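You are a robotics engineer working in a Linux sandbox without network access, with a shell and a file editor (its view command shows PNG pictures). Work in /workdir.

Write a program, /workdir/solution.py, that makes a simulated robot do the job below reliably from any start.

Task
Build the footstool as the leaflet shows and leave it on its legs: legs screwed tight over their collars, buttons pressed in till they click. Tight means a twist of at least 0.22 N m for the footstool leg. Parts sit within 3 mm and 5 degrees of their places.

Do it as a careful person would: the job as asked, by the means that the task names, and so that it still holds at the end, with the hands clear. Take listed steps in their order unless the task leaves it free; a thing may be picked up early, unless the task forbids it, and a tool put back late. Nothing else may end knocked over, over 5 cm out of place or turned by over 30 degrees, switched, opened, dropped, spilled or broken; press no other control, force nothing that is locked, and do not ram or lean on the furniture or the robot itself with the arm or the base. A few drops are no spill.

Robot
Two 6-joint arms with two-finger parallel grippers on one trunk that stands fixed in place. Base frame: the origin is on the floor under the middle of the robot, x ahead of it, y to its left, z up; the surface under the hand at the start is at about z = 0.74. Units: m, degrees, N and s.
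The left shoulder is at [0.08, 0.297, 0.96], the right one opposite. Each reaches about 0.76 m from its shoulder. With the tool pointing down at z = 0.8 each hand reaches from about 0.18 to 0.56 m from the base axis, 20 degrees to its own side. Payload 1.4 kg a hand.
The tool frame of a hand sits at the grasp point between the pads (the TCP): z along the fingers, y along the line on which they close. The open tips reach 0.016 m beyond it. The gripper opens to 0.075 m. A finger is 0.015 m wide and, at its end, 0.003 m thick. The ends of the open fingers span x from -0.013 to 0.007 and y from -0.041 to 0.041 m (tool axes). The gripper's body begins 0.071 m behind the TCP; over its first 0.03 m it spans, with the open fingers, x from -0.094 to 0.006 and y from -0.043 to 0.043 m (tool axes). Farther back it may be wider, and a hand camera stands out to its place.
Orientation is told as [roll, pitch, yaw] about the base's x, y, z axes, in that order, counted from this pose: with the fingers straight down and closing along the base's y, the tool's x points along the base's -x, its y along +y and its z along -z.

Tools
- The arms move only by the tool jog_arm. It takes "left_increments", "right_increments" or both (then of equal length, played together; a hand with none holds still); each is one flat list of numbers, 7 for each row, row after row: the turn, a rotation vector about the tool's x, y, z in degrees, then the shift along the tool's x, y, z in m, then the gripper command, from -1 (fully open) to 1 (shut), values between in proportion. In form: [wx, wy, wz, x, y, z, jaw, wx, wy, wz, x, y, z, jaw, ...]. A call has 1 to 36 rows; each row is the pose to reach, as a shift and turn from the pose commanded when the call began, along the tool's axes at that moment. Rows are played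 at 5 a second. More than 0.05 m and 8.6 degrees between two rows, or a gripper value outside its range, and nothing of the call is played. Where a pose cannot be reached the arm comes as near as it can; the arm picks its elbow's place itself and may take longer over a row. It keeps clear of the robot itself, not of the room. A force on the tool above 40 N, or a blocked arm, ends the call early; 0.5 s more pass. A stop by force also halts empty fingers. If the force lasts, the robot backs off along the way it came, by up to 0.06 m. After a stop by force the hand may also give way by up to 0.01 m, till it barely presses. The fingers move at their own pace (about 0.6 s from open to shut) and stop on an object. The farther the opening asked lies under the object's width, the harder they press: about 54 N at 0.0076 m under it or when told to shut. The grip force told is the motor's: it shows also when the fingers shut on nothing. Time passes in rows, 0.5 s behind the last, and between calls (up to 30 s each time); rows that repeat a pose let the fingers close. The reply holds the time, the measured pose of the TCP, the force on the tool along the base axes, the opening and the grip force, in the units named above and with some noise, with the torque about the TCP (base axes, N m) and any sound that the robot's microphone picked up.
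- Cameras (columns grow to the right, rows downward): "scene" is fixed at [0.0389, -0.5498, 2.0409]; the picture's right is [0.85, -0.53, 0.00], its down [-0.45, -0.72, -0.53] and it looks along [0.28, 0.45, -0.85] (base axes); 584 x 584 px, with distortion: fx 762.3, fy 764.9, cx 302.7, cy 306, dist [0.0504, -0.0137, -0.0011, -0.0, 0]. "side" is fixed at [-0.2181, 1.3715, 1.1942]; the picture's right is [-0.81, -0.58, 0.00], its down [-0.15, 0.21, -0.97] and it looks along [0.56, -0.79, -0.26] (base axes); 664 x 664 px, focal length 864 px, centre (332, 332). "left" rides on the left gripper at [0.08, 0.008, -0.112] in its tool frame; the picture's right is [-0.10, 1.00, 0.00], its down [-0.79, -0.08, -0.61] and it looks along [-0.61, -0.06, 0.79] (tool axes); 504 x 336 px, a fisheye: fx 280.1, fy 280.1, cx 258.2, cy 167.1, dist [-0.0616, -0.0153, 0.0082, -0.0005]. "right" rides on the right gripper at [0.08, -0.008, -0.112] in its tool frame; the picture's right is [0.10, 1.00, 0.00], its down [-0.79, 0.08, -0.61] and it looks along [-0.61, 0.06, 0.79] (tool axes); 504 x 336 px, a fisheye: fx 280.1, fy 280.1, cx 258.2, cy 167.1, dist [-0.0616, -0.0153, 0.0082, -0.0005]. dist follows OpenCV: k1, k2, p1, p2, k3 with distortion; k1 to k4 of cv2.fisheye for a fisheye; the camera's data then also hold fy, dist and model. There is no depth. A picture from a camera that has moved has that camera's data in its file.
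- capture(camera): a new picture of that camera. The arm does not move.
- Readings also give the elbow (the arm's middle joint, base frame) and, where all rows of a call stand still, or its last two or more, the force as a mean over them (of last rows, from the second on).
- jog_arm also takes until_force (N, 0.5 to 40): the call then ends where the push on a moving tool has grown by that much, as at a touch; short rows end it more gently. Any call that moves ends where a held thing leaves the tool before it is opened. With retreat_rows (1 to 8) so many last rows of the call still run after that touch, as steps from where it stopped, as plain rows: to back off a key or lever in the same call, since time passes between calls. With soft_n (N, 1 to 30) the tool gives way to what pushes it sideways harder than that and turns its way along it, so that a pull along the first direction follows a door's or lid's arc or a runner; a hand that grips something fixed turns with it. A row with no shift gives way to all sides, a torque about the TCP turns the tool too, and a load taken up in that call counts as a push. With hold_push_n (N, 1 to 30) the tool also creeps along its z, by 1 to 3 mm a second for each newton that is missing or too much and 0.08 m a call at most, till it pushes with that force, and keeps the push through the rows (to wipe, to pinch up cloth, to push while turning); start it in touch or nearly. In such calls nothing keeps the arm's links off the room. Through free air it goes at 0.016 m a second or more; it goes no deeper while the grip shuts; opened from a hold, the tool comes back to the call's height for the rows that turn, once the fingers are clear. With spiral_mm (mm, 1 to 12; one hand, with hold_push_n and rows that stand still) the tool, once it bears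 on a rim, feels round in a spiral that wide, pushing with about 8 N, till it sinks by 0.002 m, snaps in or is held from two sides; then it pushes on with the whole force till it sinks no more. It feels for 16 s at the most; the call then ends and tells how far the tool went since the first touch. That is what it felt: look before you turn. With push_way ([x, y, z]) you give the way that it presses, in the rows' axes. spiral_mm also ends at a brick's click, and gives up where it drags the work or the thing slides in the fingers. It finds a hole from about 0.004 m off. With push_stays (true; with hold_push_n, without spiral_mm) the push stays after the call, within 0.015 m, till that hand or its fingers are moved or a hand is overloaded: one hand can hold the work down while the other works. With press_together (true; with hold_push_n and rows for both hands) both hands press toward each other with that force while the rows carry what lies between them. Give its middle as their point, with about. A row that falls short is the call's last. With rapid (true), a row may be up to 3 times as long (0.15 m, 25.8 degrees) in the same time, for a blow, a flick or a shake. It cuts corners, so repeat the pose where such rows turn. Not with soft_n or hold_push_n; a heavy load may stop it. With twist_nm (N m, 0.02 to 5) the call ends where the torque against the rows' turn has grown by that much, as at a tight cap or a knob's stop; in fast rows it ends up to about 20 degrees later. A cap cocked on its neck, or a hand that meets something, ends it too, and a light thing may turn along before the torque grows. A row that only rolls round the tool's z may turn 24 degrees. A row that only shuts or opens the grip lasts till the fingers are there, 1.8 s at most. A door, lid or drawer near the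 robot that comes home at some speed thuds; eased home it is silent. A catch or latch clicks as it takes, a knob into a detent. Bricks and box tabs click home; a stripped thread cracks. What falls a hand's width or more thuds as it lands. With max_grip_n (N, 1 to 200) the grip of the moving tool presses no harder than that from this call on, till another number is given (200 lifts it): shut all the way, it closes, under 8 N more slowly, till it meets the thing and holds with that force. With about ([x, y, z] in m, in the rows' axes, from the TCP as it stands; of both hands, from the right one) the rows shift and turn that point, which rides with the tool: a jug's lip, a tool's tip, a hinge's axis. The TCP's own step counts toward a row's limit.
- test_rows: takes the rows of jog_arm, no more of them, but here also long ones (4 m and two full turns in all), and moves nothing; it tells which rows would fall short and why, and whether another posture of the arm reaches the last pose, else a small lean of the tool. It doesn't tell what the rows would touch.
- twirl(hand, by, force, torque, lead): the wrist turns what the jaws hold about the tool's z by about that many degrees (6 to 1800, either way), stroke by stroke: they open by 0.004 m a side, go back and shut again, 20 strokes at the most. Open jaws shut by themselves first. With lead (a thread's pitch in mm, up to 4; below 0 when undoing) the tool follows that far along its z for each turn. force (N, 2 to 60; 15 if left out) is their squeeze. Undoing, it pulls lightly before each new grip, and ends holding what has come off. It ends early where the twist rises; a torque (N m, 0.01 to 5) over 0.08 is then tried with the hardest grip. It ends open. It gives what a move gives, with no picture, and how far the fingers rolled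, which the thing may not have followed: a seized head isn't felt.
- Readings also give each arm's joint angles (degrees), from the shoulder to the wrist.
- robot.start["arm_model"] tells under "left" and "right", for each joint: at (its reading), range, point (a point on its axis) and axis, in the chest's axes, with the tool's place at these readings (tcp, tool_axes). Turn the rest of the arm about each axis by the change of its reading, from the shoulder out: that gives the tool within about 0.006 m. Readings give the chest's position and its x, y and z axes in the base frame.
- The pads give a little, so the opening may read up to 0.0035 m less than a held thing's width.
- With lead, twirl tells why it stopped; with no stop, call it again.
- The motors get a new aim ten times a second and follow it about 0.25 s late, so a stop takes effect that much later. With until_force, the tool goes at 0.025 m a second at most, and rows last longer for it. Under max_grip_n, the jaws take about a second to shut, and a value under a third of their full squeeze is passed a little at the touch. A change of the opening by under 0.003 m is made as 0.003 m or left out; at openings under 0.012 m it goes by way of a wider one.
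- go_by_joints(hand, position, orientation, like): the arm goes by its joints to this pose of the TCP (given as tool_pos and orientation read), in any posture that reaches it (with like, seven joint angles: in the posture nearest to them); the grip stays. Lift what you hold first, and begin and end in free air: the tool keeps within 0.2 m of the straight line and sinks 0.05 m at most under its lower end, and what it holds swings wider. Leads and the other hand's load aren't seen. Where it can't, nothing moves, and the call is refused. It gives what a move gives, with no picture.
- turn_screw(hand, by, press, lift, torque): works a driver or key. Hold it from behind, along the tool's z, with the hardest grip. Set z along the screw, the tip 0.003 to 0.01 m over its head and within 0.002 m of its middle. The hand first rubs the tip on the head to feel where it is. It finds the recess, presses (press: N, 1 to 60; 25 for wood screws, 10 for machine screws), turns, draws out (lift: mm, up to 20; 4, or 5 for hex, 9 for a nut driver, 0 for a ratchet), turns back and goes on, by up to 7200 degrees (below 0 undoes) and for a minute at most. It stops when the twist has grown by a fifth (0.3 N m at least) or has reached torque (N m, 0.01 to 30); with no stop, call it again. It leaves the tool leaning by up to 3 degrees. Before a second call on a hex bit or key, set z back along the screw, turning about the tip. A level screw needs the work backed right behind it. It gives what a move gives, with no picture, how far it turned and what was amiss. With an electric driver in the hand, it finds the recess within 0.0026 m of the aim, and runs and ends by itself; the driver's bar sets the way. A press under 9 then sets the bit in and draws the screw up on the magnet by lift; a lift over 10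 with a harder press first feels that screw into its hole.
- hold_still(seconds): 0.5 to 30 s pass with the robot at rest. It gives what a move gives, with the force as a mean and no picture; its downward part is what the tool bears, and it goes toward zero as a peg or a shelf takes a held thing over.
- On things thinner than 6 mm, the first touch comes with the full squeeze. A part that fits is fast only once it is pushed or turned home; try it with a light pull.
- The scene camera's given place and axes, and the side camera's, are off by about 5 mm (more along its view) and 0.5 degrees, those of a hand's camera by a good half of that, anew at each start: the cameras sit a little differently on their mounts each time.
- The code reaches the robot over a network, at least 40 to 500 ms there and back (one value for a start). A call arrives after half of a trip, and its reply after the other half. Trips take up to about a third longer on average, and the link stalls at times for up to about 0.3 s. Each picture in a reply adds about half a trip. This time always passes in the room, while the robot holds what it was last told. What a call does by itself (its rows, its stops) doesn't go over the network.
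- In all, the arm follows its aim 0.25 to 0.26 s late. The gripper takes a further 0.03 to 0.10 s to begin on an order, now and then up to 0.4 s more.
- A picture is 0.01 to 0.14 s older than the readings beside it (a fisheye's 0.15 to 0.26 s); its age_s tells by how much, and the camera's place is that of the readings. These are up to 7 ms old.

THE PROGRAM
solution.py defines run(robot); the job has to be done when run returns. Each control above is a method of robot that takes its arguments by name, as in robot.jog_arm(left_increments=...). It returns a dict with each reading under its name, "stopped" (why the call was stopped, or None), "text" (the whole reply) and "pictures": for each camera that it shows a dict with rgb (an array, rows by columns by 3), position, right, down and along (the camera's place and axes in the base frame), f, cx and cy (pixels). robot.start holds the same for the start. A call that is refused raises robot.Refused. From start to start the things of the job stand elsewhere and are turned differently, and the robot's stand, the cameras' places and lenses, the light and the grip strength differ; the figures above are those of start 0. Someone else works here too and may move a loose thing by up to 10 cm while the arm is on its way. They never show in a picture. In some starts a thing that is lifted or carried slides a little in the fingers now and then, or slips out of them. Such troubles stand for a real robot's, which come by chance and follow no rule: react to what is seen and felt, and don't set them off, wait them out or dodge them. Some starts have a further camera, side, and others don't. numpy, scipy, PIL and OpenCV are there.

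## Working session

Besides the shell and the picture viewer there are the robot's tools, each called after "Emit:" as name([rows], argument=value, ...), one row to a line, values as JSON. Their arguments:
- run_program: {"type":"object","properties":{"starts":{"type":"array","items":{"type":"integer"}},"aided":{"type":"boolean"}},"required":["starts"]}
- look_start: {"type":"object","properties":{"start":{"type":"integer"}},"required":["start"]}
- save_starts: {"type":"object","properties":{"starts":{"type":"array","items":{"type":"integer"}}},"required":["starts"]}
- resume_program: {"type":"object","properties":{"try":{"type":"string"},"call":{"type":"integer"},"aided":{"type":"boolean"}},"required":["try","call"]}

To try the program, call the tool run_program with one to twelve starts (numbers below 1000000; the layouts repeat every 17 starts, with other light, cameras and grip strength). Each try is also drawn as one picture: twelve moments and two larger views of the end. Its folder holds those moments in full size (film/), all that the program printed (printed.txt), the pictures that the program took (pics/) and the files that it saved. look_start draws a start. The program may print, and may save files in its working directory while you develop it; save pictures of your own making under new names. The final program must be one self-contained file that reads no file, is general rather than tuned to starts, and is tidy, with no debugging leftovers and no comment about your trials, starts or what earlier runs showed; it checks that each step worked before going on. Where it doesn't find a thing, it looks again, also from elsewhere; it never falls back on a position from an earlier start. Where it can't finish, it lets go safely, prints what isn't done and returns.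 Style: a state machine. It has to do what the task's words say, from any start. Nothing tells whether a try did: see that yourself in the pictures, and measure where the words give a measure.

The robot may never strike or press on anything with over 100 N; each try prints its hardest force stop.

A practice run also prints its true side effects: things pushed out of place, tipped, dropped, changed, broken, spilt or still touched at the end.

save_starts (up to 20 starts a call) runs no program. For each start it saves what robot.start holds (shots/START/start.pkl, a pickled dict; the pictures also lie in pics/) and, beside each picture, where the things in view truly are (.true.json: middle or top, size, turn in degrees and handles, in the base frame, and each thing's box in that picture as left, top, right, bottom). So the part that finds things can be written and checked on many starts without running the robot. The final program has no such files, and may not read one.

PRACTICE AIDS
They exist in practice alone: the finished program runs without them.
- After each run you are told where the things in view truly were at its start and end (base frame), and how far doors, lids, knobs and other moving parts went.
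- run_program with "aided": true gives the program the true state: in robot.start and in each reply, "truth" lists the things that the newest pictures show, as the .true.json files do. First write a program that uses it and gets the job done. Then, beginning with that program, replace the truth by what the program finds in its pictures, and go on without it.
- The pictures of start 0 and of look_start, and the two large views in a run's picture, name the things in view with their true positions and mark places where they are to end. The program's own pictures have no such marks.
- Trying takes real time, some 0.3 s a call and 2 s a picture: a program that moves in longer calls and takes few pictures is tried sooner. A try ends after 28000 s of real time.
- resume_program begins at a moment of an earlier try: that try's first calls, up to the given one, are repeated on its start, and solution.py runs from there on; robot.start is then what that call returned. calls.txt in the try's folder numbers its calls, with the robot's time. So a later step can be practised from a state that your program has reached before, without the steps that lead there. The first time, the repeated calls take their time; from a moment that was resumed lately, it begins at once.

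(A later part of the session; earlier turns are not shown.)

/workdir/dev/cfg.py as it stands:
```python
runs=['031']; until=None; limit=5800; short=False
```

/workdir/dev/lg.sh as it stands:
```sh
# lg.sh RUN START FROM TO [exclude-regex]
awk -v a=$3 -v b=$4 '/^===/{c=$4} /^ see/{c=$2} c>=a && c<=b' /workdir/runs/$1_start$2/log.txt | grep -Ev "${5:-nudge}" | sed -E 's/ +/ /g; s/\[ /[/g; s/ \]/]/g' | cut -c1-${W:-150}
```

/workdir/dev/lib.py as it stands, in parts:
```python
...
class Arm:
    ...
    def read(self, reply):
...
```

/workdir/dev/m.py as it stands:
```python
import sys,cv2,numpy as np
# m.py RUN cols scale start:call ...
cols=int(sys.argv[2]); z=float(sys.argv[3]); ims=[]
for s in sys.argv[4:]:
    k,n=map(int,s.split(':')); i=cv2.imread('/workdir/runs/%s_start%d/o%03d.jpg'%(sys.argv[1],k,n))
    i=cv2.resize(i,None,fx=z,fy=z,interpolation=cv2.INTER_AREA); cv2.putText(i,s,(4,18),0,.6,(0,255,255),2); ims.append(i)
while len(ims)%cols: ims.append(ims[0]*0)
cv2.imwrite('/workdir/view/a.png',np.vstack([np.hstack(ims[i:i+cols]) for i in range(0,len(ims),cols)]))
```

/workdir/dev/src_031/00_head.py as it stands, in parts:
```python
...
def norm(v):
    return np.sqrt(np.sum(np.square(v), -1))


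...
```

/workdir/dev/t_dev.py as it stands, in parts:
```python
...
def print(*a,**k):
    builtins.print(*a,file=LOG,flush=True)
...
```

View /workdir/view/a.png

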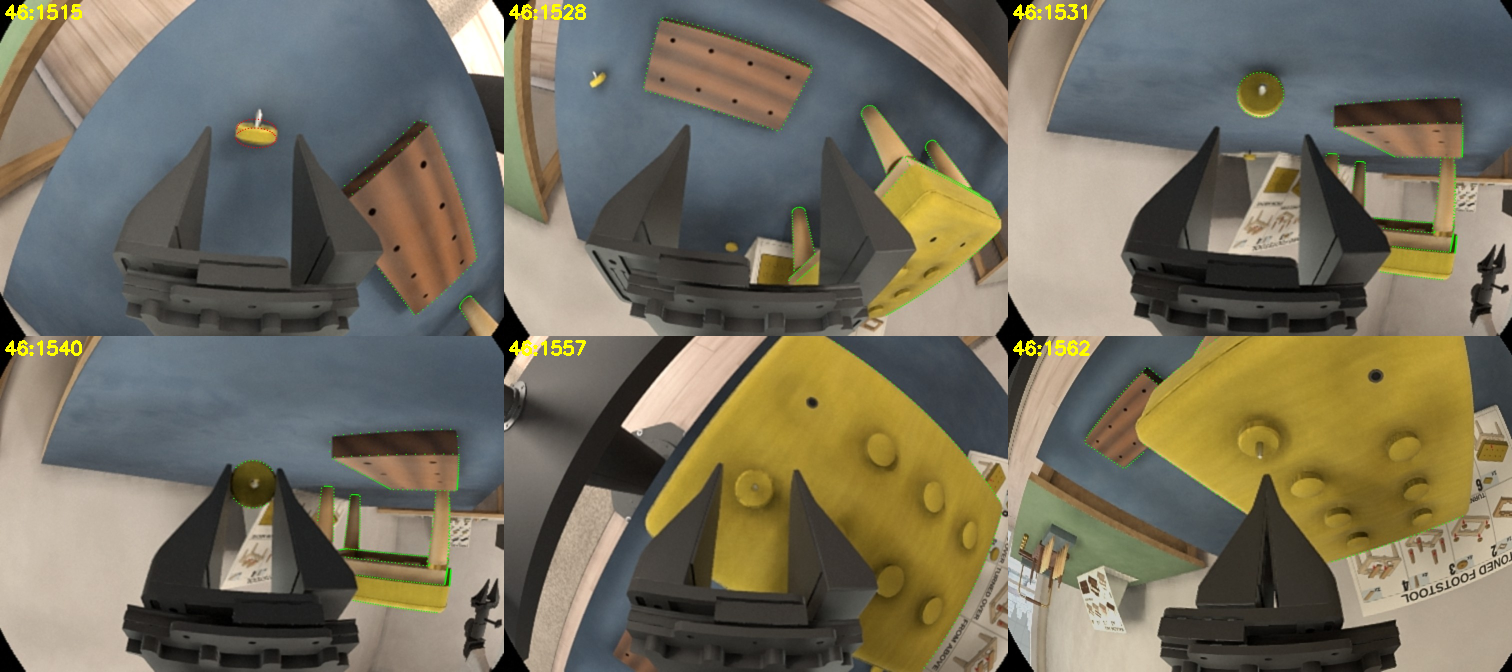

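```bash
cd /workdir/dev; sed -n 1,273p src/05_parts.py | sed -n 95,273p; cat src/25_trace.py
```

```text
        return P[::3]

    def hull(self):
        """The convex body within the shape's rounded edges."""
        P, a, b, rounding = np.split(self.edges, [3, 6, 9], 1)
        ways = unit(np.array([a, b, a + b]))
        return Solid(np.vstack(P + ways * rounding), np.unique(np.vstack(ways), axis=0))

    def distance(self, P):
        return np.min([solid.distance(P) for solid in self.solids], 0)

    def outline(self, eye):
        """The edge points that face an eye, the way across each edge, and which lie on the contour."""
        # Where a disc's side is only a few pixels wide, the disc looks thinner than it is.
        thin = self.blurred and norm(eye[:2]) / norm(eye) ** 2 < 3.0
        P, a, b, rounding = np.split(np.vstack(self.blurred) if thin else self.edges, [3, 6, 9], 1)
        sight = unit(eye - P)
        front_a, front_b = np.sum(a * sight, 1), np.sum(b * sight, 1)
        contour = (front_a > 0) != (front_b > 0)
        crease = (np.minimum(front_a, front_b) > 0.2) & (rounding[:, 0] < 1.5 * MM)
        out = unit(cross(cross(a, b), sight))
        out *= np.sign(np.sum(out * (a + b), 1))[:, None]
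        shown = contour | crease
        P = P + np.where(contour[:, None], out, unit(a + b)) * rounding
        P, out, contour = P[shown], out[shown], contour[shown]
        if self.taper:
            low, high, r_low, r_high = self.taper
            slope = (r_high - r_low) / (high - low)
            k = (r_low + slope * (eye[2] - low)) / (norm(eye[:2]) + 1e-9)
            if abs(k) < 0.9:
                z = np.linspace(low, high, 41)[1::2, None]
                for angle in np.arctan2(eye[1], eye[0]) + np.arccos(k) * np.array([1, -1]):
                    way = rz(angle)[:, 0]
                    P = np.vstack([P, way * (r_low + slope * (z - low)) + z * Z])
                    out = np.vstack([out, np.tile(unit(way - slope * Z), (len(z), 1))])
                    contour = np.r_[contour, np.ones(len(z), bool)]
        return P, out, contour


class Assembly(Shape):
    """A shape with others fixed to it, each at its pose."""

    def __init__(self, name, main, pieces):
        self.pieces = [(main, np.eye(4))] + pieces
        solids = [Solid(carry(T, solid.corners), solid.normals @ T[:3, :3].T)
                  for shape, T in self.pieces for solid in shape.solids if solid.radius > 0.02]
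        super().__init__(name, main.colour, solids, [main.edges], main.holes)

    def skin_points(self):
        return np.vstack([carry(T, shape.skin) for shape, T in self.pieces])[::2]

    def outline(self, eye):
        rows = []
        for shape, T in self.pieces:
            P, out, contour = shape.outline(carry(inv(T), eye))
            rows.append((carry(T, P), out @ T[:3, :3].T, contour))
        return [np.concatenate(column) for column in zip(*rows)]


def both(half):
    return [-half, half]


# The frame's own z points up when the stool stands on its legs.
FRAME_HALF = 0.0125
BOLT_LENGTH = 0.02
BOLTS = grid(both(0.118), both(0.078), [-FRAME_HALF])
PAD_HALF, DOWEL_LENGTH = 0.0225, 0.01
DOWELS = np.array([[0.12, 0, 0], [-0.12, 0, 0], [0, 0.08, 0], [0, -0.08, 0]])
NOTCH_X, NOTCH_HALF, NOTCH_END, NOTCH_FLOOR = 0.05, 0.0205, 0.0805, 0.0005


def frame_shape():
    thick, bevel = both(FRAME_HALF), 0.8 * MM
    x, y, z = 0.1 + bevel, 0.06 + bevel, FRAME_HALF - bevel
    solids = [block([s * 0.1, s * 0.14], both(0.1), thick) for s in (1, -1)]
    solids += [block(both(0.14), [s * 0.06, s * 0.1], thick) for s in (1, -1)]
    edges = [block_edges(both(0.14), both(0.1), thick, bevel, 0.005)]
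    inner, outer = NOTCH_X - NOTCH_HALF, NOTCH_X + NOTCH_HALF
    for s in (1, -1):
        edges.append(straight([-0.1, s * y, -z], [0.1, s * y, -z], -Z, -s * Y, bevel))
        for up in (1, -1):
            edges.append(straight([s * x, -0.06, up * z], [s * x, 0.06, up * z], up * Z, -s * X, bevel))
        for a, b in ((-0.1, -outer), (-inner, inner), (outer, 0.1)):
            edges.append(straight([a, s * y, z], [b, s * y, z], Z, -s * Y, bevel))
    solids += [cone(-BOLT_LENGTH, 0, 0.004, 0.004, bolt) for bolt in BOLTS]
    return Shape("frame", "wood", solids, edges)


def pad_shape():
    """The cover bulges over the level of the holes; its top edges and its corners are well rounded."""
    x, y = both(0.1497), both(0.1101)
    top, bottom, corners = (block_edges(x, y, [-0.0221, 0.0266], rounding * MM, 0.005) for rounding in (11.3, 1.6, 12.9))
    bottom = bottom[np.min(np.abs(bottom[:, :2]) - [x[1], y[1]], 1) < -0.012]
    edges = [rows[rows[:, 5] + rows[:, 8] == facing] for rows, facing in ((top, 1), (bottom, -1), (corners, 0))]
    solids = [block(x, y, both(PAD_HALF))] + [cone(-PAD_HALF - DOWEL_LENGTH, 0, 0.004, 0.004, at) for at in DOWELS]
    return Shape("pad", "yellow", solids, edges + [edges[2] - np.pad(0.012 * Z, (0, 7))],
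                 grid(np.linspace(-0.0952, 0.0952, 4), both(0.04), [PAD_HALF]))


def slab(name, colour, x, y, z, rounding):
    return Shape(name, colour, [block(both(x), both(y), both(z))], [block_edges(both(x), both(y), both(z), rounding)])


FRAME = frame_shape()
SLAT = slab("slat", "wood", 0.02, 0.08, 0.0055, 1.2 * MM)
PAD = pad_shape()
RACK = slab("button rack", "walnut", 0.0512, 0.0997, 0.009, 1.2 * MM)
COLLAR = Shape("collar", "brass", [cone(-0.004, 0.004, 0.021, 0.021)],
               [rim(0.0211, 0.004, Z), rim(0.0211, -0.004, -Z)],
               blurred=[rim(0.0211, 0.004, Z), rim(0.0211, 0.004, -Z)])
LEG = Shape("leg", "wood", [cone(-0.065, 0.065, 0.02, 0.0125)],
            [rim(0.0168, -0.062, -Z, 28, 0.003), rim(0.0095, 0.0623, Z, 28, 0.003)],
            taper=(-0.065, 0.065, 0.02, 0.0125))
BUTTON = Shape("button", "yellow", [cone(-0.004, 0.004, 0.013, 0.013), cone(-0.018, 0, 0.003, 0.003)],
               [rim(0.0122, 0.0027, Z, 40, 0.00075), rim(0.012, -0.0027, -Z, 40, 0.00075)],
               blurred=[rim(0.0111, 0.0, Z, 40, 0.002), rim(0.0109, -0.002, -Z, 40, 0.002)])
SEATS = {COLLAR: pose(BOLTS - 0.004 * Z, rx(np.pi)),
         LEG: pose(BOLTS - 0.073 * Z, rx(np.pi)),
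         SLAT: pose(grid(both(NOTCH_X), [0], [NOTCH_FLOOR + 0.0055])),
         PAD: pose([(FRAME_HALF + PAD_HALF) * Z]),
         BUTTON: pose(PAD.holes + 0.006 * Z)}
STOOL = Assembly("stool", FRAME, [(LEG, seat) for seat in SEATS[LEG]])
FOOTSTOOL = Assembly("footstool", PAD, [(shape, inv(SEATS[PAD][0]) @ T) for shape, T in STOOL.pieces])


class Part:
    """A thing on the table. Its pose is its own, or counted from the part or hand that bears it."""

    def __init__(self, shape, T):
        self.shape, self.local, self.bearer = shape, T, None
        self.misses = self.mishaps = self.presses = 0
        self.fast, self.turned = False, 0.0

    def base(self):
        return np.eye(4) if self.bearer is None else self.bearer.pose

    @property
    def pose(self):
        return self.base() @ self.local

    @property
    def place(self):
        return self.pose[:3, 3]

    def correct(self, step):
        if step.any():
            self.local = moved(self.local, step)

    def __repr__(self):
        return f"{self.shape.name} at {np.round(self.place, 3).tolist()}"


# ---------------------------------------------------------------- the gripper as its camera sees it

# In mm, for the left hand fully open; the right hand is its mirror image.
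FINGER_LINES = (
    (-1, [[-7.5, -37.5, -13.1], [-1.3, -37.5, -16.5], [8.5, -37.5, -10.8], [19, -37.5, 2.7],
          [27.4, -37.5, 14.8], [46, -37.5, 43.8]]),
    (-1, [[-7, -39.7, -14.1], [-7, -44.5, 12.2], [-7, -62.2, 56.4], [-7, -62.1, 61.8], [42.9, -61.1, 63]]),
    (1, [[-8.2, 37.5, -11.2], [-0.4, 37.5, -14.7], [10, 37.5, -9], [25.8, 37.5, 9], [36.1, 37.5, 33.8]]),
    (1, [[-7, 40, -13.1], [-7, 45, 12.8], [-7, 60.2, 50.6], [-7, 60.4, 71.1], [47.5, 65.6, 67]]),
    (1, [[-7, 24.7, 64.2], [-7, 5.7, 64.3], [-7, 3, 65.3]]),
    (0, [[-0.2, -37, 71.1], [-0.8, -21.1, 71.1], [0.7, 1.4, 71.1]]))
GRIPPER_PATCHES = (
    (-1, FINGER_LINES[0][1] + [[60, -37.5, 66]] + FINGER_LINES[1][1][::-1]),
    (-1, [[-13.8, -37.5, 66.9], [-7.5, -37.5, -13.1]] + FINGER_LINES[1][1]),
    (1, FINGER_LINES[2][1] + [[60, 37.5, 66]] + FINGER_LINES[3][1][::-1]),
    (1, [[-16.9, 37.5, 71.2], [-8.2, 37.5, -11.2]] + FINGER_LINES[3][1]),
    (1, [[-7, 2.5, 64], [-7, 60, 64], [20, 60, 80], [20, 2.5, 80]]),
    (0, [[-1, -40, 71], [-1, 50, 71], [20, 72, 100], [20, 72, 130], [20, -60, 130], [20, -60, 100]]))


def on_gripper(side, opening, finger, corners, step, closed=False):
    """Points along a line on the gripper, in the hand's frame."""
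    corners = np.array(corners + corners[:1] * closed) * MM
    points = np.vstack([np.linspace(a, b, int(norm(b - a) / step) + 1, endpoint=False)
                        for a, b in zip(corners, corners[1:])] + [corners[-1]])
    return (points + Y * finger * (opening - OPEN) / 2) * [1, SIDE[side], 1]


# ---------------------------------------------------------------- fitting a part's outline to a picture

def hidden(eye, P, bodies, margin):
    """Whether points lie behind any of these bodies, each a shape with its pose."""
    behind = np.zeros(len(P), bool)
    sight = unit(P - eye)
    for shape, T in bodies:
        near = ~behind & (norm(cross(T[:3, 3] - eye, sight)) < shape.radius + margin)
        if near.any():
            back = inv(T)
            own_eye, points = carry(back, eye), carry(back, P[near])
            behind[near] = np.any([solid.hides(own_eye, points, margin) for solid in shape.solids], 0)
    return behind


PATCH = grid(*[np.arange(-24, 25) * MM] * 2, [0]).reshape(49, 49, 3)


def eyelet(view, T, hole):
    """Looks for the metal ring of a hole in the pad, by its lack of colour. Gives how far it lies from where
    it is expected, if it shows in full, and whether the hole is plainly covered."""
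    sight, pixels = carry(inv(T), view.pose[:3, 3]) - hole, view.project(carry(T, hole + PATCH))
    free, out = view.free(pixels), norm(PATCH)
    if sight[2] / norm(sight) ** 2 < 1.3 or unit(sight)[2] < 0.25 or free.mean() < 0.3:
        return None, False
    red, _, blue = sample(view.smooth, pixels).transpose(2, 0, 1)
    colour = (red - blue) / (red + 10)
    bare = np.float32(np.where(free, ramp(colour / max(0.2, np.percentile(colour[free], 70)), 0.8, 0.4), 1))
    core, around = (cv2.filter2D(bare, -1, np.float32(mask / mask.sum())[15:-15, 15:-15])
                    for mask in (out < 3 * MM, np.abs(out - 8 * MM) < MM))
    merit = np.where(out < 0.017, core - 10 * around, -1)
    if merit.max() < 0.5:
        return None, core[out < 6 * MM].max() < 0.25
    own = bare * (norm(PATCH - PATCH.reshape(-1, 3)[merit.argmax()]) < 7.5 * MM)
    return np.tensordot(own, PATCH, 2) / own.sum(), False


class Trace:
    """The outline that a shape should show at a pose, and how it must move to match the picture."""

    NOISE = 0.55

    def __init__(self, view, shape, T, others):
        self.view, self.shape, self.start, self.others = view, shape, T, others
        self.twist, self.swell = np.zeros(6), 0.0
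        self.match = self.foreign = self.bare = 0.0
        self.draw()

    def draw(self):
        """Work out the visible outline at the pose reached so far."""
        view, T = self.view, moved(self.start, self.twist)
        eye = view.pose[:3, 3]
        P, out, contour = self.shape.outline(carry(inv(T), eye))
        own = ~hidden(carry(inv(T), eye), P, [(self.shape, np.eye(4))] * (self.shape in (FRAME, STOOL, FOOTSTOOL)), -0.2 * MM)
        world = carry(T, P)
        shown = own & view.free(view.project(world)) & (norm(world - view.palm) > 0.045)
        shown[shown] = ~hidden(eye, world[shown], self.others, 1.5 * MM)
        if self.shape is BUTTON:  # It does not stand out against the pad.
            shown &= ~hidden(eye, world + unit(world - eye), [body for body in self.others if body[0].holes.size], 4 * MM)
        self.share = (shown & contour).sum() / max(1, (own & contour).sum())
        self.points, self.out, self.contour = P[shown], out[shown], contour[shown]

    def linear(self):
        """Pixels of the outline, the way across it there, and how far a twist moves it that way."""
        T = moved(self.start, self.twist)
        P, out = carry(T, self.points), self.out @ T[:3, :3].T
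        pixels, G = self.view.slopes(P, T[:3, 3])
        along = np.einsum("nij,nj->ni", G[:, :, :3], cross(out, P - self.view.pose[:3, 3]))
        across = unit(along)[:, ::-1] * [1, -1]
        across *= np.sign(np.einsum("ni,nij,nj->n", across, G[:, :, :3], out))[:, None]
        return pixels, across, np.einsum("ni,nij->nj", across, G), G.mean(0)

    def slide(self, spread):
        """Shift the whole outline to where the part's colour fills it best."""
        pixels, across, _, G = self.linear()
        S = G @ spread @ G.T + np.eye(2)
        reach = min(45.0, 3.5 * np.sqrt(np.linalg.eigvalsh(S)[1]))
        some = np.flatnonzero(self.contour)[::1 + self.contour.sum() // 50]
        shifts = grid(*[np.linspace(-reach, reach, 2 * int(reach / 1.5) + 1)] * 2, [0])[:, :2]
        colours = self.view.colours
        image = (np.float32(colours["warm"]) + colours[self.shape.colour]) / 510
        inner, outer = (sample(image, shifts[:, None] + pixels[some] + k * across[some]) for k in (-2, 2))
        merit = (inner - outer).mean(1) - 0.012 * np.einsum("ni,ij,nj->n", shifts, np.linalg.inv(S), shifts)
        self.twist = spread @ G.T @ np.linalg.solve(S, shifts[merit.argmax()])

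    def cover(self, spread):
        """Move the shape so that it covers the pixels of its colour and no others. This works from far off."""
        view, dice, eye = self.view, np.random.default_rng(0), self.view.pose[:3, 3]
        pixels = dice.random((4000, 2)) * view.rgb.shape[1::-1]
        far = eye + view.rays(pixels)
        alike = [body for body in self.others if body[0].colour == self.shape.colour]
        telling = view.free(pixels) & ~hidden(eye, far, alike, 3 * MM)
        far, gains = far[telling], 2 * view.shows(self.shape.colour, pixels[telling]) - 1
        hull = self.shape.hull()
        scale, best = np.linalg.cholesky(spread + 1e-9 * np.eye(6)), dice.normal(0, 1, (15, 6))
        for _ in range(7):
            steps = np.vstack([best, dice.multivariate_normal(best.mean(0), np.cov(best.T) + 0.002 * np.eye(6), 70)])
            merits = [gains @ hull.hides(carry(back, eye), carry(back, far), 0.0)
                      for back in inv(np.array([moved(self.start, scale @ step) for step in steps]))]
            best = steps[np.argsort(3 * norm(steps) ** 2 - merits)[:15]]
        self.twist = scale @ best[0]
        self.draw()

    def edges(self, pixels, across, reach):
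        """How far across the outline the likeliest edge lies at each point, and how clear it is."""
        offsets = np.arange(-reach - 1.5, reach + 1.51, 0.5)
        spots = pixels[:, None] + across[:, None] * offsets[:, None]
        rgb = sample(self.view.smooth, spots, cv2.INTER_CUBIC)
        change = (rgb[:, 3:] - rgb[:, :-3]) / 1.5
        cooling = np.maximum(0, change @ [-0.6, -0.4, 0.85]) * self.contour[:, None]
        strength = norm(change) / 1.7 + 2 * cooling
        offsets = offsets[1:-4] + 0.75
        before, here, after = strength[:, :-2], strength[:, 1:-1], strength[:, 2:]
        clear = np.minimum(here / (rgb[:, 2:-3].mean(2) + 25), 0.25) / 0.25
        if reach > 3:
            warm = self.view.shows("warm", spots)
            clear = clear * (0.5 + 0.5 * (warm[:, :-5] - warm[:, 5:]))
        clear = clear * (here >= before) * (here > after) * self.view.free(spots[:, 2:-3], 1)
        best = np.arange(len(pixels)), (clear * np.exp(-(offsets / reach) ** 2)).argmax(1)
        between = (after - before)[best] / (2 * here - before - after + 1e-6)[best].clip(1e-6) / 4
        return offsets[best[1]] + np.clip(between, -0.25, 0.25), ramp(clear[best], 0.08, 0.4)

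    def find_holes(self):
        """The holes that show, and their pixels."""
        T = moved(self.start, self.twist)
        found = [(hole, eyelet(self.view, T, hole)[0]) for hole in self.shape.holes]
        self.holes, off = np.array([pair for pair in found if pair[1] is not None]).reshape(-1, 2, 3).transpose(1, 0, 2)
        self.hole_pixels = self.view.project(carry(T, self.holes + off))

    def hole_misfits(self):
        """How a twist moves the holes in the picture, and how far off they are."""
        T = moved(self.start, self.twist)
        pixels, G = self.view.slopes(carry(T, self.holes), T[:3, 3])
        return G.reshape(-1, 6), (self.hole_pixels - pixels).ravel()

    def fit(self, spread, from_afar=False):
        """Fit the pose, which is known beforehand to within this covariance. Tells if it matches."""
        self.find_holes()
        if from_afar or len(self.holes) < 2 and self.contour.sum() >= 8:
            (self.cover if from_afar else self.slide)(spread)
            self.find_holes()
        by_holes = len(self.holes) > 1
        if by_holes:
            G, misfit = self.hole_misfits()
            self.twist = spread @ G.T @ np.linalg.solve(G @ spread @ G.T + np.eye(len(G)), misfit + G @ self.twist)
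        prior = np.linalg.inv(np.pad(spread + 1e-9 * np.eye(6), (0, 1)) + np.diag([0] * 6 + [0.2 ** 2]))
        for reach in (8, 5, 3, 2, 1.5) if self.shape.radius > 0.03 else (4, 3, 2, 1.5):
            if reach > 2:
                self.draw()
            if self.contour.sum() < (1 if by_holes else 8):
                return False
            pixels, across, J, _ = self.linear()
            misfit, clear = self.edges(pixels + across * (self.swell * self.contour)[:, None], across, reach)
            crowding = np.sum(norm(pixels[:, None] - pixels) < 3, 1) * (1 + len(self.holes)) ** 2
            trust = clear * np.where(self.contour, 1, 0.4 * (reach < 3)) / crowding + 1e-9
            rows, more = self.hole_misfits()
            J, misfit = np.vstack([np.c_[J, self.contour], np.pad(rows, ((0, 0), (0, 1)))]), np.r_[misfit, more]
            noise = np.r_[self.NOISE / np.sqrt(trust), np.full(len(more), 0.25)] * max(1, reach / 2)
            step, weights = robust_step(J, misfit, noise, prior, np.r_[self.twist, self.swell], reach * 0.7)
            self.twist, self.swell = self.twist + step[:6], self.swell + step[6]
        self.left, more = np.split(misfit - J @ step, [len(pixels)])
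        inside = self.view.shows("table", pixels - 2.5 * across)[self.contour] < 0.5
        self.match = np.mean(inside & ((np.abs(self.left) < 1) & (clear > 0.1))[self.contour])
        self.match = min(1, self.match + 0.25 * by_holes * np.sum(norm(more.reshape(-1, 2)) < 1))
        self.bare = 1 - inside.mean()
        self.foreign = np.mean(self.view.shows("warm", pixels - 2.5 * across)[self.contour] < 0.35)
        self.summarise(J, weights, misfit - J @ step)
        return self.match > 0.55 and (by_holes or self.foreign < 0.35)

    def summarise(self, J, weights, left):
        """Boil the fit down to six measurements of the twist, each with a noise of one."""
        info = J.T @ (J * weights[:, None])
        pull = J.T @ (weights * (left + J @ np.r_[self.twist, self.swell]))
        share = info[:6, 6] / (info[6, 6] + 0.2 ** -2)
        info, pull = info[:6, :6] - np.outer(share, info[6, :6]), pull[:6] - share * pull[6]
        sight = self.start[:3, 3] - self.view.pose[:3, 3]
        blur = 0.12 * norm(sight) / self.view.focal[0] + 0.08 * MM
        floor = np.diag(np.repeat([blur, blur / self.shape.radius], 3))
        floor[:3, :3] += 1.5 * blur / self.shape.radius * np.outer(sight, unit(sight))
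        strengths, ways = np.linalg.eigh(floor @ info @ floor)
        strengths = np.maximum(strengths, 1e-9)
        gain = np.sqrt(strengths / (1 + strengths))
        self.rows = gain[:, None] * ways.T @ inv(floor)
        self.misfit = gain * (ways.T @ floor @ pull) / strengths
```

```bash
cd /workdir/dev; python - <<'E'
import glob,re,numpy as np
out={}
for d in sorted(glob.glob('/workdir/runs/0[23]*_start*')):
    k=int(d.split('start')[1])
    try: t=open(d+'/log.txt').read().split('=== clear_bench')[0]
    except: continue
    P=[np.array(m.split(),float) for m in re.findall(r'find button tilt \d+ \[([^\]]*)\]',t)]
    if len(P)>=7:
        P=np.array(P)[:,:2]; D=np.minimum(np.linalg.norm(P-[60,300],axis=1),np.linalg.norm(P-[60,-300],axis=1))
        out.setdefault(k%17,{})[k]=(np.sort(D)[::-1][:3].round().astype(int).tolist(), P[:,0].min().round())
for l in sorted(out): print(l,out[l])
E
grep -h "drag button" ../runs/0[23]*/log.txt | cut -c1-70 | sort | uniq | head -20; grep -l "drag button" ../runs/0[23]*/log.txt; sed -n 120,200p src/00_head.py
```

```text
0 {0: ([592, 510, 502], np.float64(369.0)), 17: ([592, 510, 502], np.float64(369.0)), 34: ([592, 510, 502], np.float64(369.0))}
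1 {1: ([635, 577, 417], np.float64(245.0)), 18: ([635, 577, 417], np.float64(245.0))}
2 {2: ([672, 606, 514], np.float64(323.0)), 19: ([672, 606, 515], np.float64(323.0)), 36: ([672, 607, 514], np.float64(323.0))}
3 {3: ([529, 439, 375], np.float64(225.0)), 20: ([529, 440, 357], np.float64(226.0))}
4 {4: ([550, 458, 433], np.float64(225.0)), 21: ([550, 456, 432], np.float64(225.0))}
5 {5: ([596, 582, 441], np.float64(228.0)), 22: ([597, 583, 442], np.float64(229.0)), 39: ([596, 583, 442], np.float64(229.0))}
6 {6: ([584, 570, 513], np.float64(212.0)), 23: ([584, 570, 514], np.float64(212.0)), 40: ([585, 571, 514], np.float64(212.0))}
7 {24: ([605, 532, 521], np.float64(239.0))}
8 {8: ([570, 513, 508], np.float64(329.0)), 25: ([570, 513, 508], np.float64(329.0)), 42: ([570, 513, 508], np.float64(329.0))}
9 {9: ([611, 557, 556], np.float64(227.0)), 26: ([611, 557, 556], np.float64(228.0)), 43: ([610, 556, 556], np.float64(227.0))}
10 {10: ([555, 503, 500], np.float64(265.0)), 27: ([556, 503, 501], np.float64(264.0))}
11 {11: ([460, 427, 397], np.float64(173.0)), 28: ([460, 426, 396], np.float64(172.0))}
12 {12: ([722, 697, 642], np.float64(338.0)), 29: ([721, 695, 642], np.float64(337.0)), 46: ([722, 696, 642], np.float64(338.0))}
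13 {13: ([538, 458, 402], np.float64(182.0)), 30: ([537, 458, 402], np.float64(182.0))}
14 {14: ([476, 450, 434], np.float64(336.0)), 31: ([475, 450, 433], np.float64(336.0))}
15 {15: ([656, 580, 537], np.float64(275.0)), 32: ([655, 580, 537], np.float64(275.0))}
16 {16: ([587, 559, 498], np.float64(267.0)), 33: ([588, 560, 499], np.float64(268.0))}
drag button at [0.361, -0.167, 0.753] right cost 2.6 pitch 62 [-0.   -
drag button at [0.361, -0.168, 0.753] right cost 2.6 pitch 62 [-0.   -
drag button at [0.361, -0.169, 0.753] right cost 2.6 pitch 62 [-0.   -
drag button at [0.362, -0.168, 0.753] right cost 2.6 pitch 62 [-0.   -
drag button at [0.363, -0.156, 0.757] right cost 3.0 pitch 62 [-0.   -
drag button at [0.721, -0.035, 0.752] right cost 3.2 pitch 62 [-0.04 -
drag button at [0.729, -0.029, 0.757] right cost 3.4 pitch 62 [-0.02 -
drag button at [0.729, -0.039, 0.754] right cost 3.4 pitch 62 [-0.06 -
drag button at [0.731, -0.039, 0.754] right cost 3.3 pitch 62 [-0.06 -
drag button at [0.733, -0.02, 0.753] right cost 7.5 pitch 62 [-0.1  -0
drag button at [0.733, -0.038, 0.754] right cost 3.4 pitch 62 [-0.06 -
drag button at [0.734, -0.037, 0.753] right cost 3.4 pitch 62 [-0.06 -
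drag button at [0.736, -0.045, 0.753] right cost 3.8 pitch 62 [-0.06 -
../runs/031_start30/log.txt
../runs/031_start46/log.txt
def heading(T):
    return np.arctan2(T[1, 0], T[0, 0])


def lean(T):
    return np.arccos(np.clip(T[..., 2, 2], -1, 1))


# ---------------------------------------------------------------- the arms as drawn

SIDE = {"left": 1.0, "right": -1.0}
ROOT = {name: np.array([0.06, 0.3 * sign, 0.96]) for name, sign in SIDE.items()}
LINKS = np.array([[0.02, 0, 0], [0, 0, 0.264], [0.245, 0, 0.06], [0, 0, -0.074],
                  [0, 0, 0], [-0.044, 0, -0.1663]])
JOINT_AXES = (2, 1, 1, 1, 0, 2)
JOINT_LOW = np.array([-140, -80, -66, -172, -83, -113]) * DEG
JOINT_HIGH = np.array([140, 113, 78, -5, 83, 113]) * DEG
TOOL_AXES = np.array([-1.0, 1.0, -1.0])


def chain(side, q):
    """Hand pose, and each joint's place, axis and link rotation, for one posture or many."""
    q = np.asarray(q, float)
    p = np.broadcast_to(ROOT[side], q.shape[:-1] + (3,))
    R = np.eye(3)
    places, axes, links = [], [], []
    for j, axis in enumerate(JOINT_AXES):
        R = R @ turn(axis, q[..., j])
        places.append(p)
        axes.append(R[..., axis])
        links.append(R)
        p = p + R @ LINKS[j]
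    return pose(p, R), np.stack(places, -2), np.stack(axes, -2), np.stack(links, -3)


def forward(side, q):
    return chain(side, q)[0]


def jacobian(side, q, point=None):
    T, places, axes, _ = chain(side, q)
    point = T[:3, 3] if point is None else point
    return np.vstack([cross(axes, point - places).T, axes.T])


def inverse(side, T):
    """Elbow-up joint angles for one hand pose or many; NaN where it is too far."""
    R = T[..., :3, :3]
    w = T[..., :3, 3] - R @ LINKS[5] - ROOT[side]
    swing = np.arctan2(w[..., 1], w[..., 0])
    M = rz(-swing) @ R
    pitch = np.arctan2(M[..., 0, 2], M[..., 2, 2])
    out = np.hypot(w[..., 0], w[..., 1]) - LINKS[0, 0] - LINKS[3, 2] * np.sin(pitch)
    up = w[..., 2] - LINKS[3, 2] * np.cos(pitch)
    upper, fore = norm(LINKS[1]), norm(LINKS[2])
    k = (out ** 2 + up ** 2 - upper ** 2 - fore ** 2) / (2 * upper * fore)
    bend = np.arccos(np.where(np.abs(k) <= 1, k, np.nan))
    shoulder = np.arctan2(out, up) - np.arctan2(fore * np.sin(bend), upper + fore * k)
    elbow = bend - np.arctan2(LINKS[2, 0], LINKS[2, 2])
    return np.stack([swing, shoulder, elbow, pitch - shoulder - elbow,
                     np.arcsin(np.clip(-M[..., 1, 2], -1, 1)),
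                     np.arctan2(M[..., 1, 0], M[..., 1, 1])], -1)


def joint_room(q):
    """How far a posture keeps from the nearest joint limit; below zero if out of reach."""
    # Near its straight end the elbow turns far for a little more reach.
    return np.nan_to_num(np.minimum((q - JOINT_LOW) * [1, 1, 0.4, 1, 1, 1], JOINT_HIGH - q).min(-1), nan=-1.0)


def weight_torques(side, q):
    """Roughly what the arm's own weight puts on each joint, in N m."""
    T, p, axes, _ = chain(side, q)
    torque = np.zeros(6)
    for mass, centre, joints in ((1.5, (p[1] + p[2]) / 2, 2), (1.0, (p[2] + p[3]) / 2, 3),
                                 (0.45, (p[3] + p[4]) / 2, 4), (0.4, p[4], 5),
                                 (0.7, p[4] - 0.07 * T[:3, 2], 6)):
        moment = cross(centre - p[:joints], -9.81 * mass * Z)
        torque[:joints] += np.sum(moment * axes[:joints], 1)
    return torque
```

```bash
cd /workdir/dev; W=130 bash lg.sh 031 40 1255 1540 | grep -v "feel\|press\|eased\|^lifted\|^seen\|^in hand" | grep -Ev "^ see [0-9]+ . \[[^]]*\] $" | head -80
```

```text
=== buttons call 1262 t 2060 cpu 98
fetch button at [0.215, -0.507, 0.758] right cost 1.1 pitch 20 False
 see 1266 r [0.02 -0.44 -0.03] !but:0.00/-1
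lost sight of the button at [0.215, -0.507, 0.758]
buttons: the button at [0.215, -0.507, 0.758] is not where it should be
=== buttons call 1267 t 2070 cpu 98
 find button tilt 0 [236.73 -552.55 757.94] match 0.92
fetch button at [0.237, -0.553, 0.758] right cost 1.0 pitch 28 False
grasp miss [-1.38 1.1 0.01]
 see 1281 r [0.44 -1.18 1.07] but:0.62/30
grip 0.0 34.4
buttons: the fingers missed the button at [0.24, -0.545, 0.758]
=== buttons call 1288 t 2101 cpu 99
fetch button at [0.24, -0.545, 0.758] right cost 1.4 pitch 20 False
 see 1294 r [-0.49 1.68 -1.07] but:0.95/35
grasp miss [0.52 -1.05 0.96]
 see 1301 r [0.74 -0.24 0.65] but:0.72/47
grip 0.0039 23.7
buttons: the fingers missed the button at [0.231, -0.564, 0.757]
=== buttons call 1305 t 2125 cpu 99
fetch button at [0.231, -0.564, 0.757] right cost 2.2 pitch 20 False
 see 1311 r [-1.46 -0.14 0.01] but:1.00/25
grasp miss [-0.31 -0.9 2.38]
 see 1318 r [-0.12 -0.61 0.86] but:0.90/31
grip 0.0205 20.0
 see 1323 r [-0.02 0.32 -0.58] but:0.64/12
slid 0.64 0.92 [7.28 -0.16 -9.56 0.1 -15.54 0.57] 0.0036
buttons: as it sits in the hand, the button at [0.24, -0.563, 0.786] cannot be brought to [0.38 -0.06 0.95]
=== buttons call 1324 t 2151 cpu 100
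lost sight of the button at [0.24, -0.563, 0.787]
 find button tilt 0 [233.58 -565.54 757.93] match 0.91
fetch button at [0.234, -0.566, 0.758] right cost 2.5 pitch 28 False
grasp miss [0.13 -1.39 1.6]
 see 1338 r [0.55 -0.85 0.85] but:0.78/34
grip 0.0 43.8
buttons: the fingers missed the button at [0.225, -0.567, 0.758]
=== buttons call 1341 t 2173 cpu 100
fetch button at [0.225, -0.567, 0.758] right cost 2.9 pitch 28 False
 see 1348 r [-1.66 0.21 -0.18] but:0.95/30
grasp miss [-1.44 -0.01 1.65]
 see 1354 r [-0.13 -0.76 0.95] but:0.80/34
grip 0.0 31.4
buttons: the fingers missed the button at [0.242, -0.561, 0.757]
=== buttons call 1357 t 2196 cpu 101
fetch button at [0.242, -0.561, 0.757] right cost 3.4 pitch 20 False
 see 1363 r [0.8 0.94 -0.89] but:0.97/29
grasp miss [0.53 0.23 2.81]
 see 1369 r [0.72 -0.37 0.64] but:0.82/28
grip 0.0242 21.9
 see 1376 r [-0.44 0.28 -0.45] but:1.00/8
lowered [-0.61 0.52 4.37 -0.07 0.18 0.17] [0.5 -0.7 6.2] 
lowered [-0.42 3.64 4.29 0.19 -0.03 -0.36] [1.1 0.7 5.8] 
lowered [-0.55 -0.58 3.91 -0.63 -0.61 0.25] [1.2 0.8 7.3] 
lowered [-2.31 -1.34 4.42 -0.14 0.07 0.05] [0. -0.6 5.] 
lowered [0.71 -0.08 4.04 0. -0.11 -0.09] [0.9 1.2 8.3] 
buttons: the button at [0.377, -0.065, 0.965] does not go in
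=== buttons call 1441 t 2303 cpu 103
 see 1446 r [0.57 -0.23 0.36] but:0.92/4
put down [5.32 0.46 3.66 0.03 -1.45 -0.09] [-1.6 -0.6 3.8]
fetch button at [0.467, -0.276, 0.753] right cost 5.5 pitch 20 False
 see 1457 r [0.82 -0.37 0.85] but:0.62/34
grasp miss [-0.29 0.74 1.18]
 see 1462 r [-0.24 -0.02 -0.31] !but:0.35/-1
grip 0.0242 21.3
 see 1467 r [-0.43 0.11 -0.28] !but:0.52/-1
slid 0.6 1 [-0.12 0.22 -1.79 -1.36 40.92 -0.37] 0.0239
lowered [-0.77 -0.45 -0.88 -0.15 0.35 -0.02] [2.9 1.3 0.8] 
lost sight of the button at [0.378, -0.062, 0.954]
buttons: the button at [0.378, -0.062, 0.954] did not stay where it was put
=== buttons call 1484 t 2360 cpu 105
buttons: no further button is to be seen
```

```bash
cd /workdir/dev; grep -E "^ see [0-9]+ r" ../runs/031_start40/log.txt | sed -E 's/ +/ /g' | awk '$2>700' | cut -c1-90 | head -50; python m.py 031 3 0.5 40:1273 40:1277 40:1281 40:1294 40:1301 40:1311 2>&1 | tail -1; cat src/20_belief.py | sed -n 1,135p
```

```text
 see 707 r [-0.56 -0.15 -0.39] 
 see 720 r [0.25 0.1 0.02] 
 see 760 r [-0.71 -0.05 -1.73] 
 see 767 r [ 0.58 -0.27 0.52] sto:0.90/0
 see 771 r [0.29 0.48 0.88] sto:0.94/1
 see 881 r [ 0.18 -0.12 0.01] 
 see 888 r [ 0.01 -0.01 -0.05] 
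 see 900 r [ 0.01 -0.01 -0.05] 
 see 905 r [-0.01 -0.01 -0.07] 
 see 912 r [-0.01 -0.02 -0.04] 
 see 926 r [-0.01 -0.02 -0.07] 
 see 931 r [ 0.01 -0.02 -0.02] 
 see 935 r [ 0.01 -0.02 -0.01] 
 see 949 r [ 0. -0.04 -0.06] 
 see 954 r [ 0.02 -0.04 0.01] 
 see 958 r [ 0.5 -1.01 0.1 ] 
 see 963 r [-0.07 -0.45 0.13] 
 see 967 r [-0.1 0.61 -0.1 ] 
 see 972 r [-0.13 -0.04 -0.02] but:0.96/0
 see 975 r [0.12 0.02 0.71] 
 see 979 r [-0.13 0.09 -0.3 ] 
 see 994 r [-0.02 0. 0.02] 
 see 998 r [-0.41 0.51 -0.26] 
 see 1002 r [ 0.52 -0.4 0.77] 
 see 1010 r [-0.38 0.01 -0.73] but:1.00/2
 see 1013 r [-0.05 0.08 -0.28] 
 see 1019 r [ 0.12 -0.26 -0.03] 
 see 1028 r [0.02 0.08 0.15] 
 see 1032 r [-0.04 0.06 -0.08] 
 see 1044 r [0.17 1.32 0.32] 
 see 1048 r [ 0.19 -0.39 0.33] 
 see 1053 r [-0.11 -0.14 -0.19] but:1.00/2
 see 1056 r [ 0.42 -0.62 0. ] but:0.95/0
 see 1062 r [-0.23 0.09 -0.45] but:1.00/1
 see 1078 r [0.02 0.04 0.21] 
 see 1082 r [-0.1 0.04 -0.09] 
 see 1088 r [ 0.01 0.09 -0.03] 
 see 1096 r [ 0.21 -0.42 -0.04] but:1.00/2
 see 1099 r [-0.24 0.33 0.28] 
 see 1102 r [-0.03 -0.04 -0.14] 
 see 1112 r [0.06 0.01 0.11] 
 see 1116 r [-0.03 0.01 0.02] 
 see 1128 r [-0.34 0.35 0.09] 
 see 1133 r [-0.16 -0.41 -0.03] 
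 see 1138 r [ 0.09 -0.03 0.16] but:1.00/3
 see 1142 r [0.19 0.05 0.44] 
 see 1145 r [-0.09 -0.13 -0.22] 
 see 1155 r [0.12 0.07 0.12] 
 see 1159 r [0.02 0.02 0.42] 
 see 1164 r [-0.06 0.13 -0.2 ] 



# ---------------------------------------------------------------- joint estimate

class Belief:
    """A Kalman filter over items (arm errors, landmarks, parts) that can each be corrected."""

    def __init__(self):
        self.index = {}
        self.P = np.zeros((0, 0))

    def forget(self, item, spread):
        """Enter an item, or make it uncertain again and unrelated to the others."""
        spread = np.asarray(spread, float)
        if item not in self.index:
            self.index[item] = np.arange(len(spread)) + len(self.P)
            self.P = np.pad(self.P, (0, len(spread)))
        i = self.index[item]
        self.P[i, :] = self.P[:, i] = 0
        self.P[i, i] = spread ** 2

    def drop(self, items):
        for item in items:
            del self.index[item]
        kept = np.concatenate(list(self.index.values()))
        self.P = self.P[np.ix_(kept, kept)]
        self.index = {item: np.searchsorted(kept, i) for item, i in self.index.items()}

    def blur(self, item, covariance):
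        self.P[np.ix_(self.index[item], self.index[item])] += covariance

    def fade(self, item, part, kept, spread):
        i = self.index[item][part]
        self.P[i, :] *= kept[:, None]
        self.P[:, i] *= kept
        self.P[i, i] += (1 - kept ** 2) * spread ** 2

    def effects(self, pieces):
        H = np.zeros((len(pieces[0][1]), len(self.P)))
        for item, matrix in pieces:
            H[:, self.index[item]] += matrix
        return H

    def update(self, H, misfit):
        """Take in measurements whose noise has been scaled to one."""
        HP = H @ self.P
        gain = np.linalg.solve(HP @ H.T + np.eye(len(H)), HP).T
        step = gain @ misfit
        self.P = self.P - gain @ HP
        self.P = (self.P + self.P.T) / 2
        for item, i in self.index.items():
            item.correct(step[i])

    def enter_posture(self, view):
        """What no model of the arm explains holds only near the posture where it was seen."""
        errors, q = view.arm.errors, view.posture[0]
        way = np.abs(q - errors.last_seen)
        kept = 0.97 * np.exp(-way / (6 * DEG) - norm(way) / (40 * DEG))
        self.fade(errors, Errors.STRAY, kept, Errors.SPREAD[Errors.STRAY])
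        errors.values[Errors.STRAY] *= kept
        errors.last_seen = q


class Landmark:
    """A hole or a button's head, as a point."""

    LEVELS = {"dot": (TABLE + 0.018, 0.018), "oval": (TABLE + 0.0185, 0.003)}

    def __init__(self, kind, place):
        self.kind, self.place, self.sightings = kind, place, 0

    def correct(self, step):
        self.place = self.place + step


def best_pairing(expected, S, found, allowed, credit):
    """The set of (expected, found) pairs that is most likely taken together."""
    count = len(expected)
    own = np.arange(count)

    def merits(mean, cov):
        blocks = cov.reshape(count, 2, count, 2)[own, :, own]
        d = found[None] - mean.reshape(-1, 1, 2)
        distance = np.einsum("lfi,lij,lfj->lf", d, np.linalg.inv(blocks), d)
        merit = (credit - np.log(np.linalg.det(blocks)) / 2)[:, None] - distance / 2
        return np.where(allowed & (distance < 14), merit, -np.inf)

    first = merits(expected.ravel(), S)
    best, best_total, tried = [], 0.0, set()
    for flat in np.argsort(-first, axis=None)[:60]:
        pair = np.unravel_index(flat, first.shape)
        if pair in tried or not np.isfinite(first[pair]):
            continue
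        mean, cov, merit, pairs, total = expected.ravel(), S, first, [], 0.0
        while merit[pair] > 0 or not pairs:
            pairs.append(pair)
            total += merit[pair]
            i = slice(2 * pair[0], 2 * pair[0] + 2)
            gain = cov[:, i] @ np.linalg.inv(cov[i, i] + 1e-3 * np.eye(2))
            mean, cov = mean + gain @ (found[pair[1]] - mean[i]), cov - gain @ cov[i]
            merit = merits(mean, cov)
            merit[[a for a, _ in pairs]] = merit[:, [b for _, b in pairs]] = -np.inf
            pair = np.unravel_index(merit.argmax(), merit.shape)
        tried.update(pairs)
        if total > best_total:
            best, best_total = pairs, total
    return best


def robust_step(J, misfit, noise, prior, offset, scale):
    """Least squares that discounts misfits beyond the scale. Gives the step and the weights."""
    step = np.zeros(J.shape[1])
    for _ in range(4):
        weights = 1 / (noise ** 2 * (1 + ((misfit - J @ step) / scale) ** 2) ** 2)
        step = np.linalg.solve(J.T @ (J * weights[:, None]) + prior, J.T @ (weights * misfit) - prior @ offset)
    return step, weights


def find_mount(arm, views):
    """Find how the camera sits on the hand from the fingers' outline, which all its views share."""
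    def steepness(view):
        level = np.log(np.float32(view.rgb) + 10)
        return np.hypot(cv2.Sobel(level, -1, 1, 0), cv2.Sobel(level, -1, 0, 1)).mean(2)

    outline = np.median([steepness(view) for view in views], 0)
    lines = [on_gripper(arm.side, OPEN, finger, corners, 0.002) for finger, corners in FINGER_LINES]
    points = np.vstack([(line[1:] + line[:-1]) / 2 for line in lines])
    along = np.vstack([np.diff(line, axis=0) for line in lines])
    errors, view = arm.errors, views[0]
    prior = np.diag(Errors.SPREAD[Errors.MOUNT] ** -2)
    for reach in (16, 12, 8, 5, 3, 2, 2):
        view.pose = errors.mount()
        pixels, G = view.slopes(points, view.pose[:3, 3])
        across = unit(np.einsum("nij,nj->ni", G[:, :, :3], along))[:, ::-1] * [1, -1]
        offsets = np.arange(-reach, reach + 0.01, 0.1)
```

View /workdir/view/a.png

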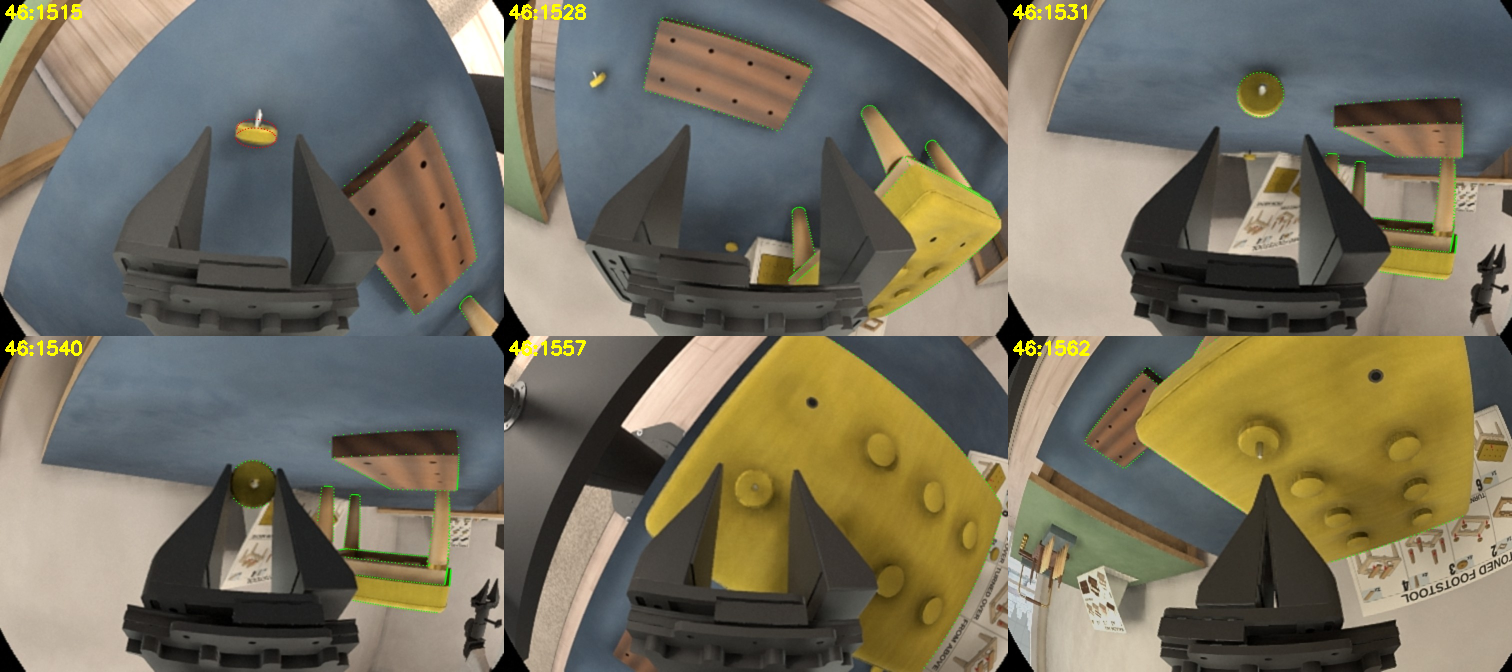

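```bash
cd /workdir/dev; W=130 bash lg.sh 031 40 1225 1300 | grep -E "^ see|===|fetch|find|STOP"; ls ../runs/031_start40/o12[5-9]*.jpg; grep -n "def log_view" -A22 t_dev.py
```

```text
 see 1226 r [-0.03 0.15 -0.01] 
fetch button at [0.29, -0.136, 0.753] left cost 5.1 pitch 48 False
 see 1231 l [-1.16 -0.51 0.49] 
 see 1236 l [0.17 -0.18 -0.14] 
 see 1242 l [0.46 0.32 -0.15] but:0.96/3
 see 1245 l [-0.22 0.03 -0.1] but:1.00/1
 see 1248 l [-0.2 -0. -0.42] 
 see 1261 l [0.11 0.03 0.12] 
=== buttons call 1262 t 2060 cpu 98
fetch button at [0.215, -0.507, 0.758] right cost 1.1 pitch 20 False
 see 1266 r [0.02 -0.44 -0.03] !but:0.00/-1
=== buttons call 1267 t 2070 cpu 98
 see 1270 r [-0.02 -0.55 0.17] 
 see 1273 r [-0.16 0.52 -0.07] 
 find button tilt 0 [236.73 -552.55 757.94] match 0.92
fetch button at [0.237, -0.553, 0.758] right cost 1.0 pitch 28 False
 see 1276 r [0.42 -0.79 0.6] 
 see 1281 r [0.44 -1.18 1.07] but:0.62/30
=== buttons call 1288 t 2101 cpu 99
fetch button at [0.24, -0.545, 0.758] right cost 1.4 pitch 20 False
 see 1294 r [-0.49 1.68 -1.07] but:0.95/35
../runs/031_start40/o1261.jpg
../runs/031_start40/o1266.jpg
../runs/031_start40/o1270.jpg
../runs/031_start40/o1273.jpg
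../runs/031_start40/o1276.jpg
../runs/031_start40/o1281.jpg
../runs/031_start40/o1294.jpg
49:def log_view(job,a,before):
50-    v=job.view; n=a.robot.n
51-    print(' see',n,a.side[0],gap(before,a.pose)[:3]/MM,' '.join('%s%s:%.2f/%.0f'%('' if t.ok else '!',p.shape.name.split()[-1][:3],t.match,getattr(t,'surprise',-1)) for p,t in v.traces.items() if not t.ok or t.surprise>25 or p is a.held))
52-    z=2; im=cv2.resize(np.clip(v.rgb*min(2.2,200/np.percentile(v.rgb,97)),0,255).astype(np.uint8),None,fx=z,fy=z,interpolation=cv2.INTER_CUBIC)
53-    for p,t in v.traces.items():
54-        if len(t.points):
55-            for u in v.project(carry(p.pose,t.points)): cv2.circle(im,tuple(np.round(((u+.5)*z-.5)*16).astype(int)),10,(0,255,0) if t.ok else (255,0,0),-1,cv2.LINE_AA,4)
56-    cv2.imwrite('o%03d.jpg'%n,im[...,::-1],[cv2.IMWRITE_JPEG_QUALITY,90])
57-def true_of(robot,name):
58-    return [t for t in getattr(robot,'truth',None) or [] if name in t['name']]
59-def true_gap(s):
60-    a,b=true_of(s.arm.robot,'pad'),true_of(s.arm.robot,'frame')
61-    return 'true %s yaw %.0f tilt %s'%((np.array(a[0]['centre'])-b[0]['centre'])*1000,wrap(a[0]['yaw']-b[0]['yaw'],180),a[0].get('tilt')) if a and b else ''
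62-def true_button(arm):
63-    p=true_of(arm.robot,'pad'); bs=[b for b in true_of(arm.robot,'button') if 'rack' not in b['name'] and norm(np.subtract(b['centre'],arm.pose[:3,3]))<.075]
64-    if not p or not bs: return ''
65-    b=min(bs,key=lambda b:norm(np.subtract(b['centre'],arm.pose[:3,3]))); h=carry(pose(np.add(p[0]['centre'],.005*Z),rz(p[0]['yaw']*DEG)),PAD.holes); d=b['centre']-h
66-    return 'TRUE %s tilt %s'%(np.round(d[norm(d).argmin()]*1000),b['tilt'])
67-def shortcut():
68-    # no collars, one stroke a leg
69-    SEATS[COLLAR]=SEATS[COLLAR][:0]
70-    up=[shifted(s,-0.0038*Z) for s in SEATS[LEG]]
71-    STOOL.__init__('stool',FRAME,[(LEG,s) for s in up]); FOOTSTOOL.__init__('footstool',PAD,[(sh,inv(SEATS[PAD][0])@T) for sh,T in STOOL.pieces])
```

```bash
cd /workdir/dev; python m.py 031 3 0.5 40:1266 40:1273 40:1276 40:1281 40:1294 40:1301
```

```text
(no output)
```

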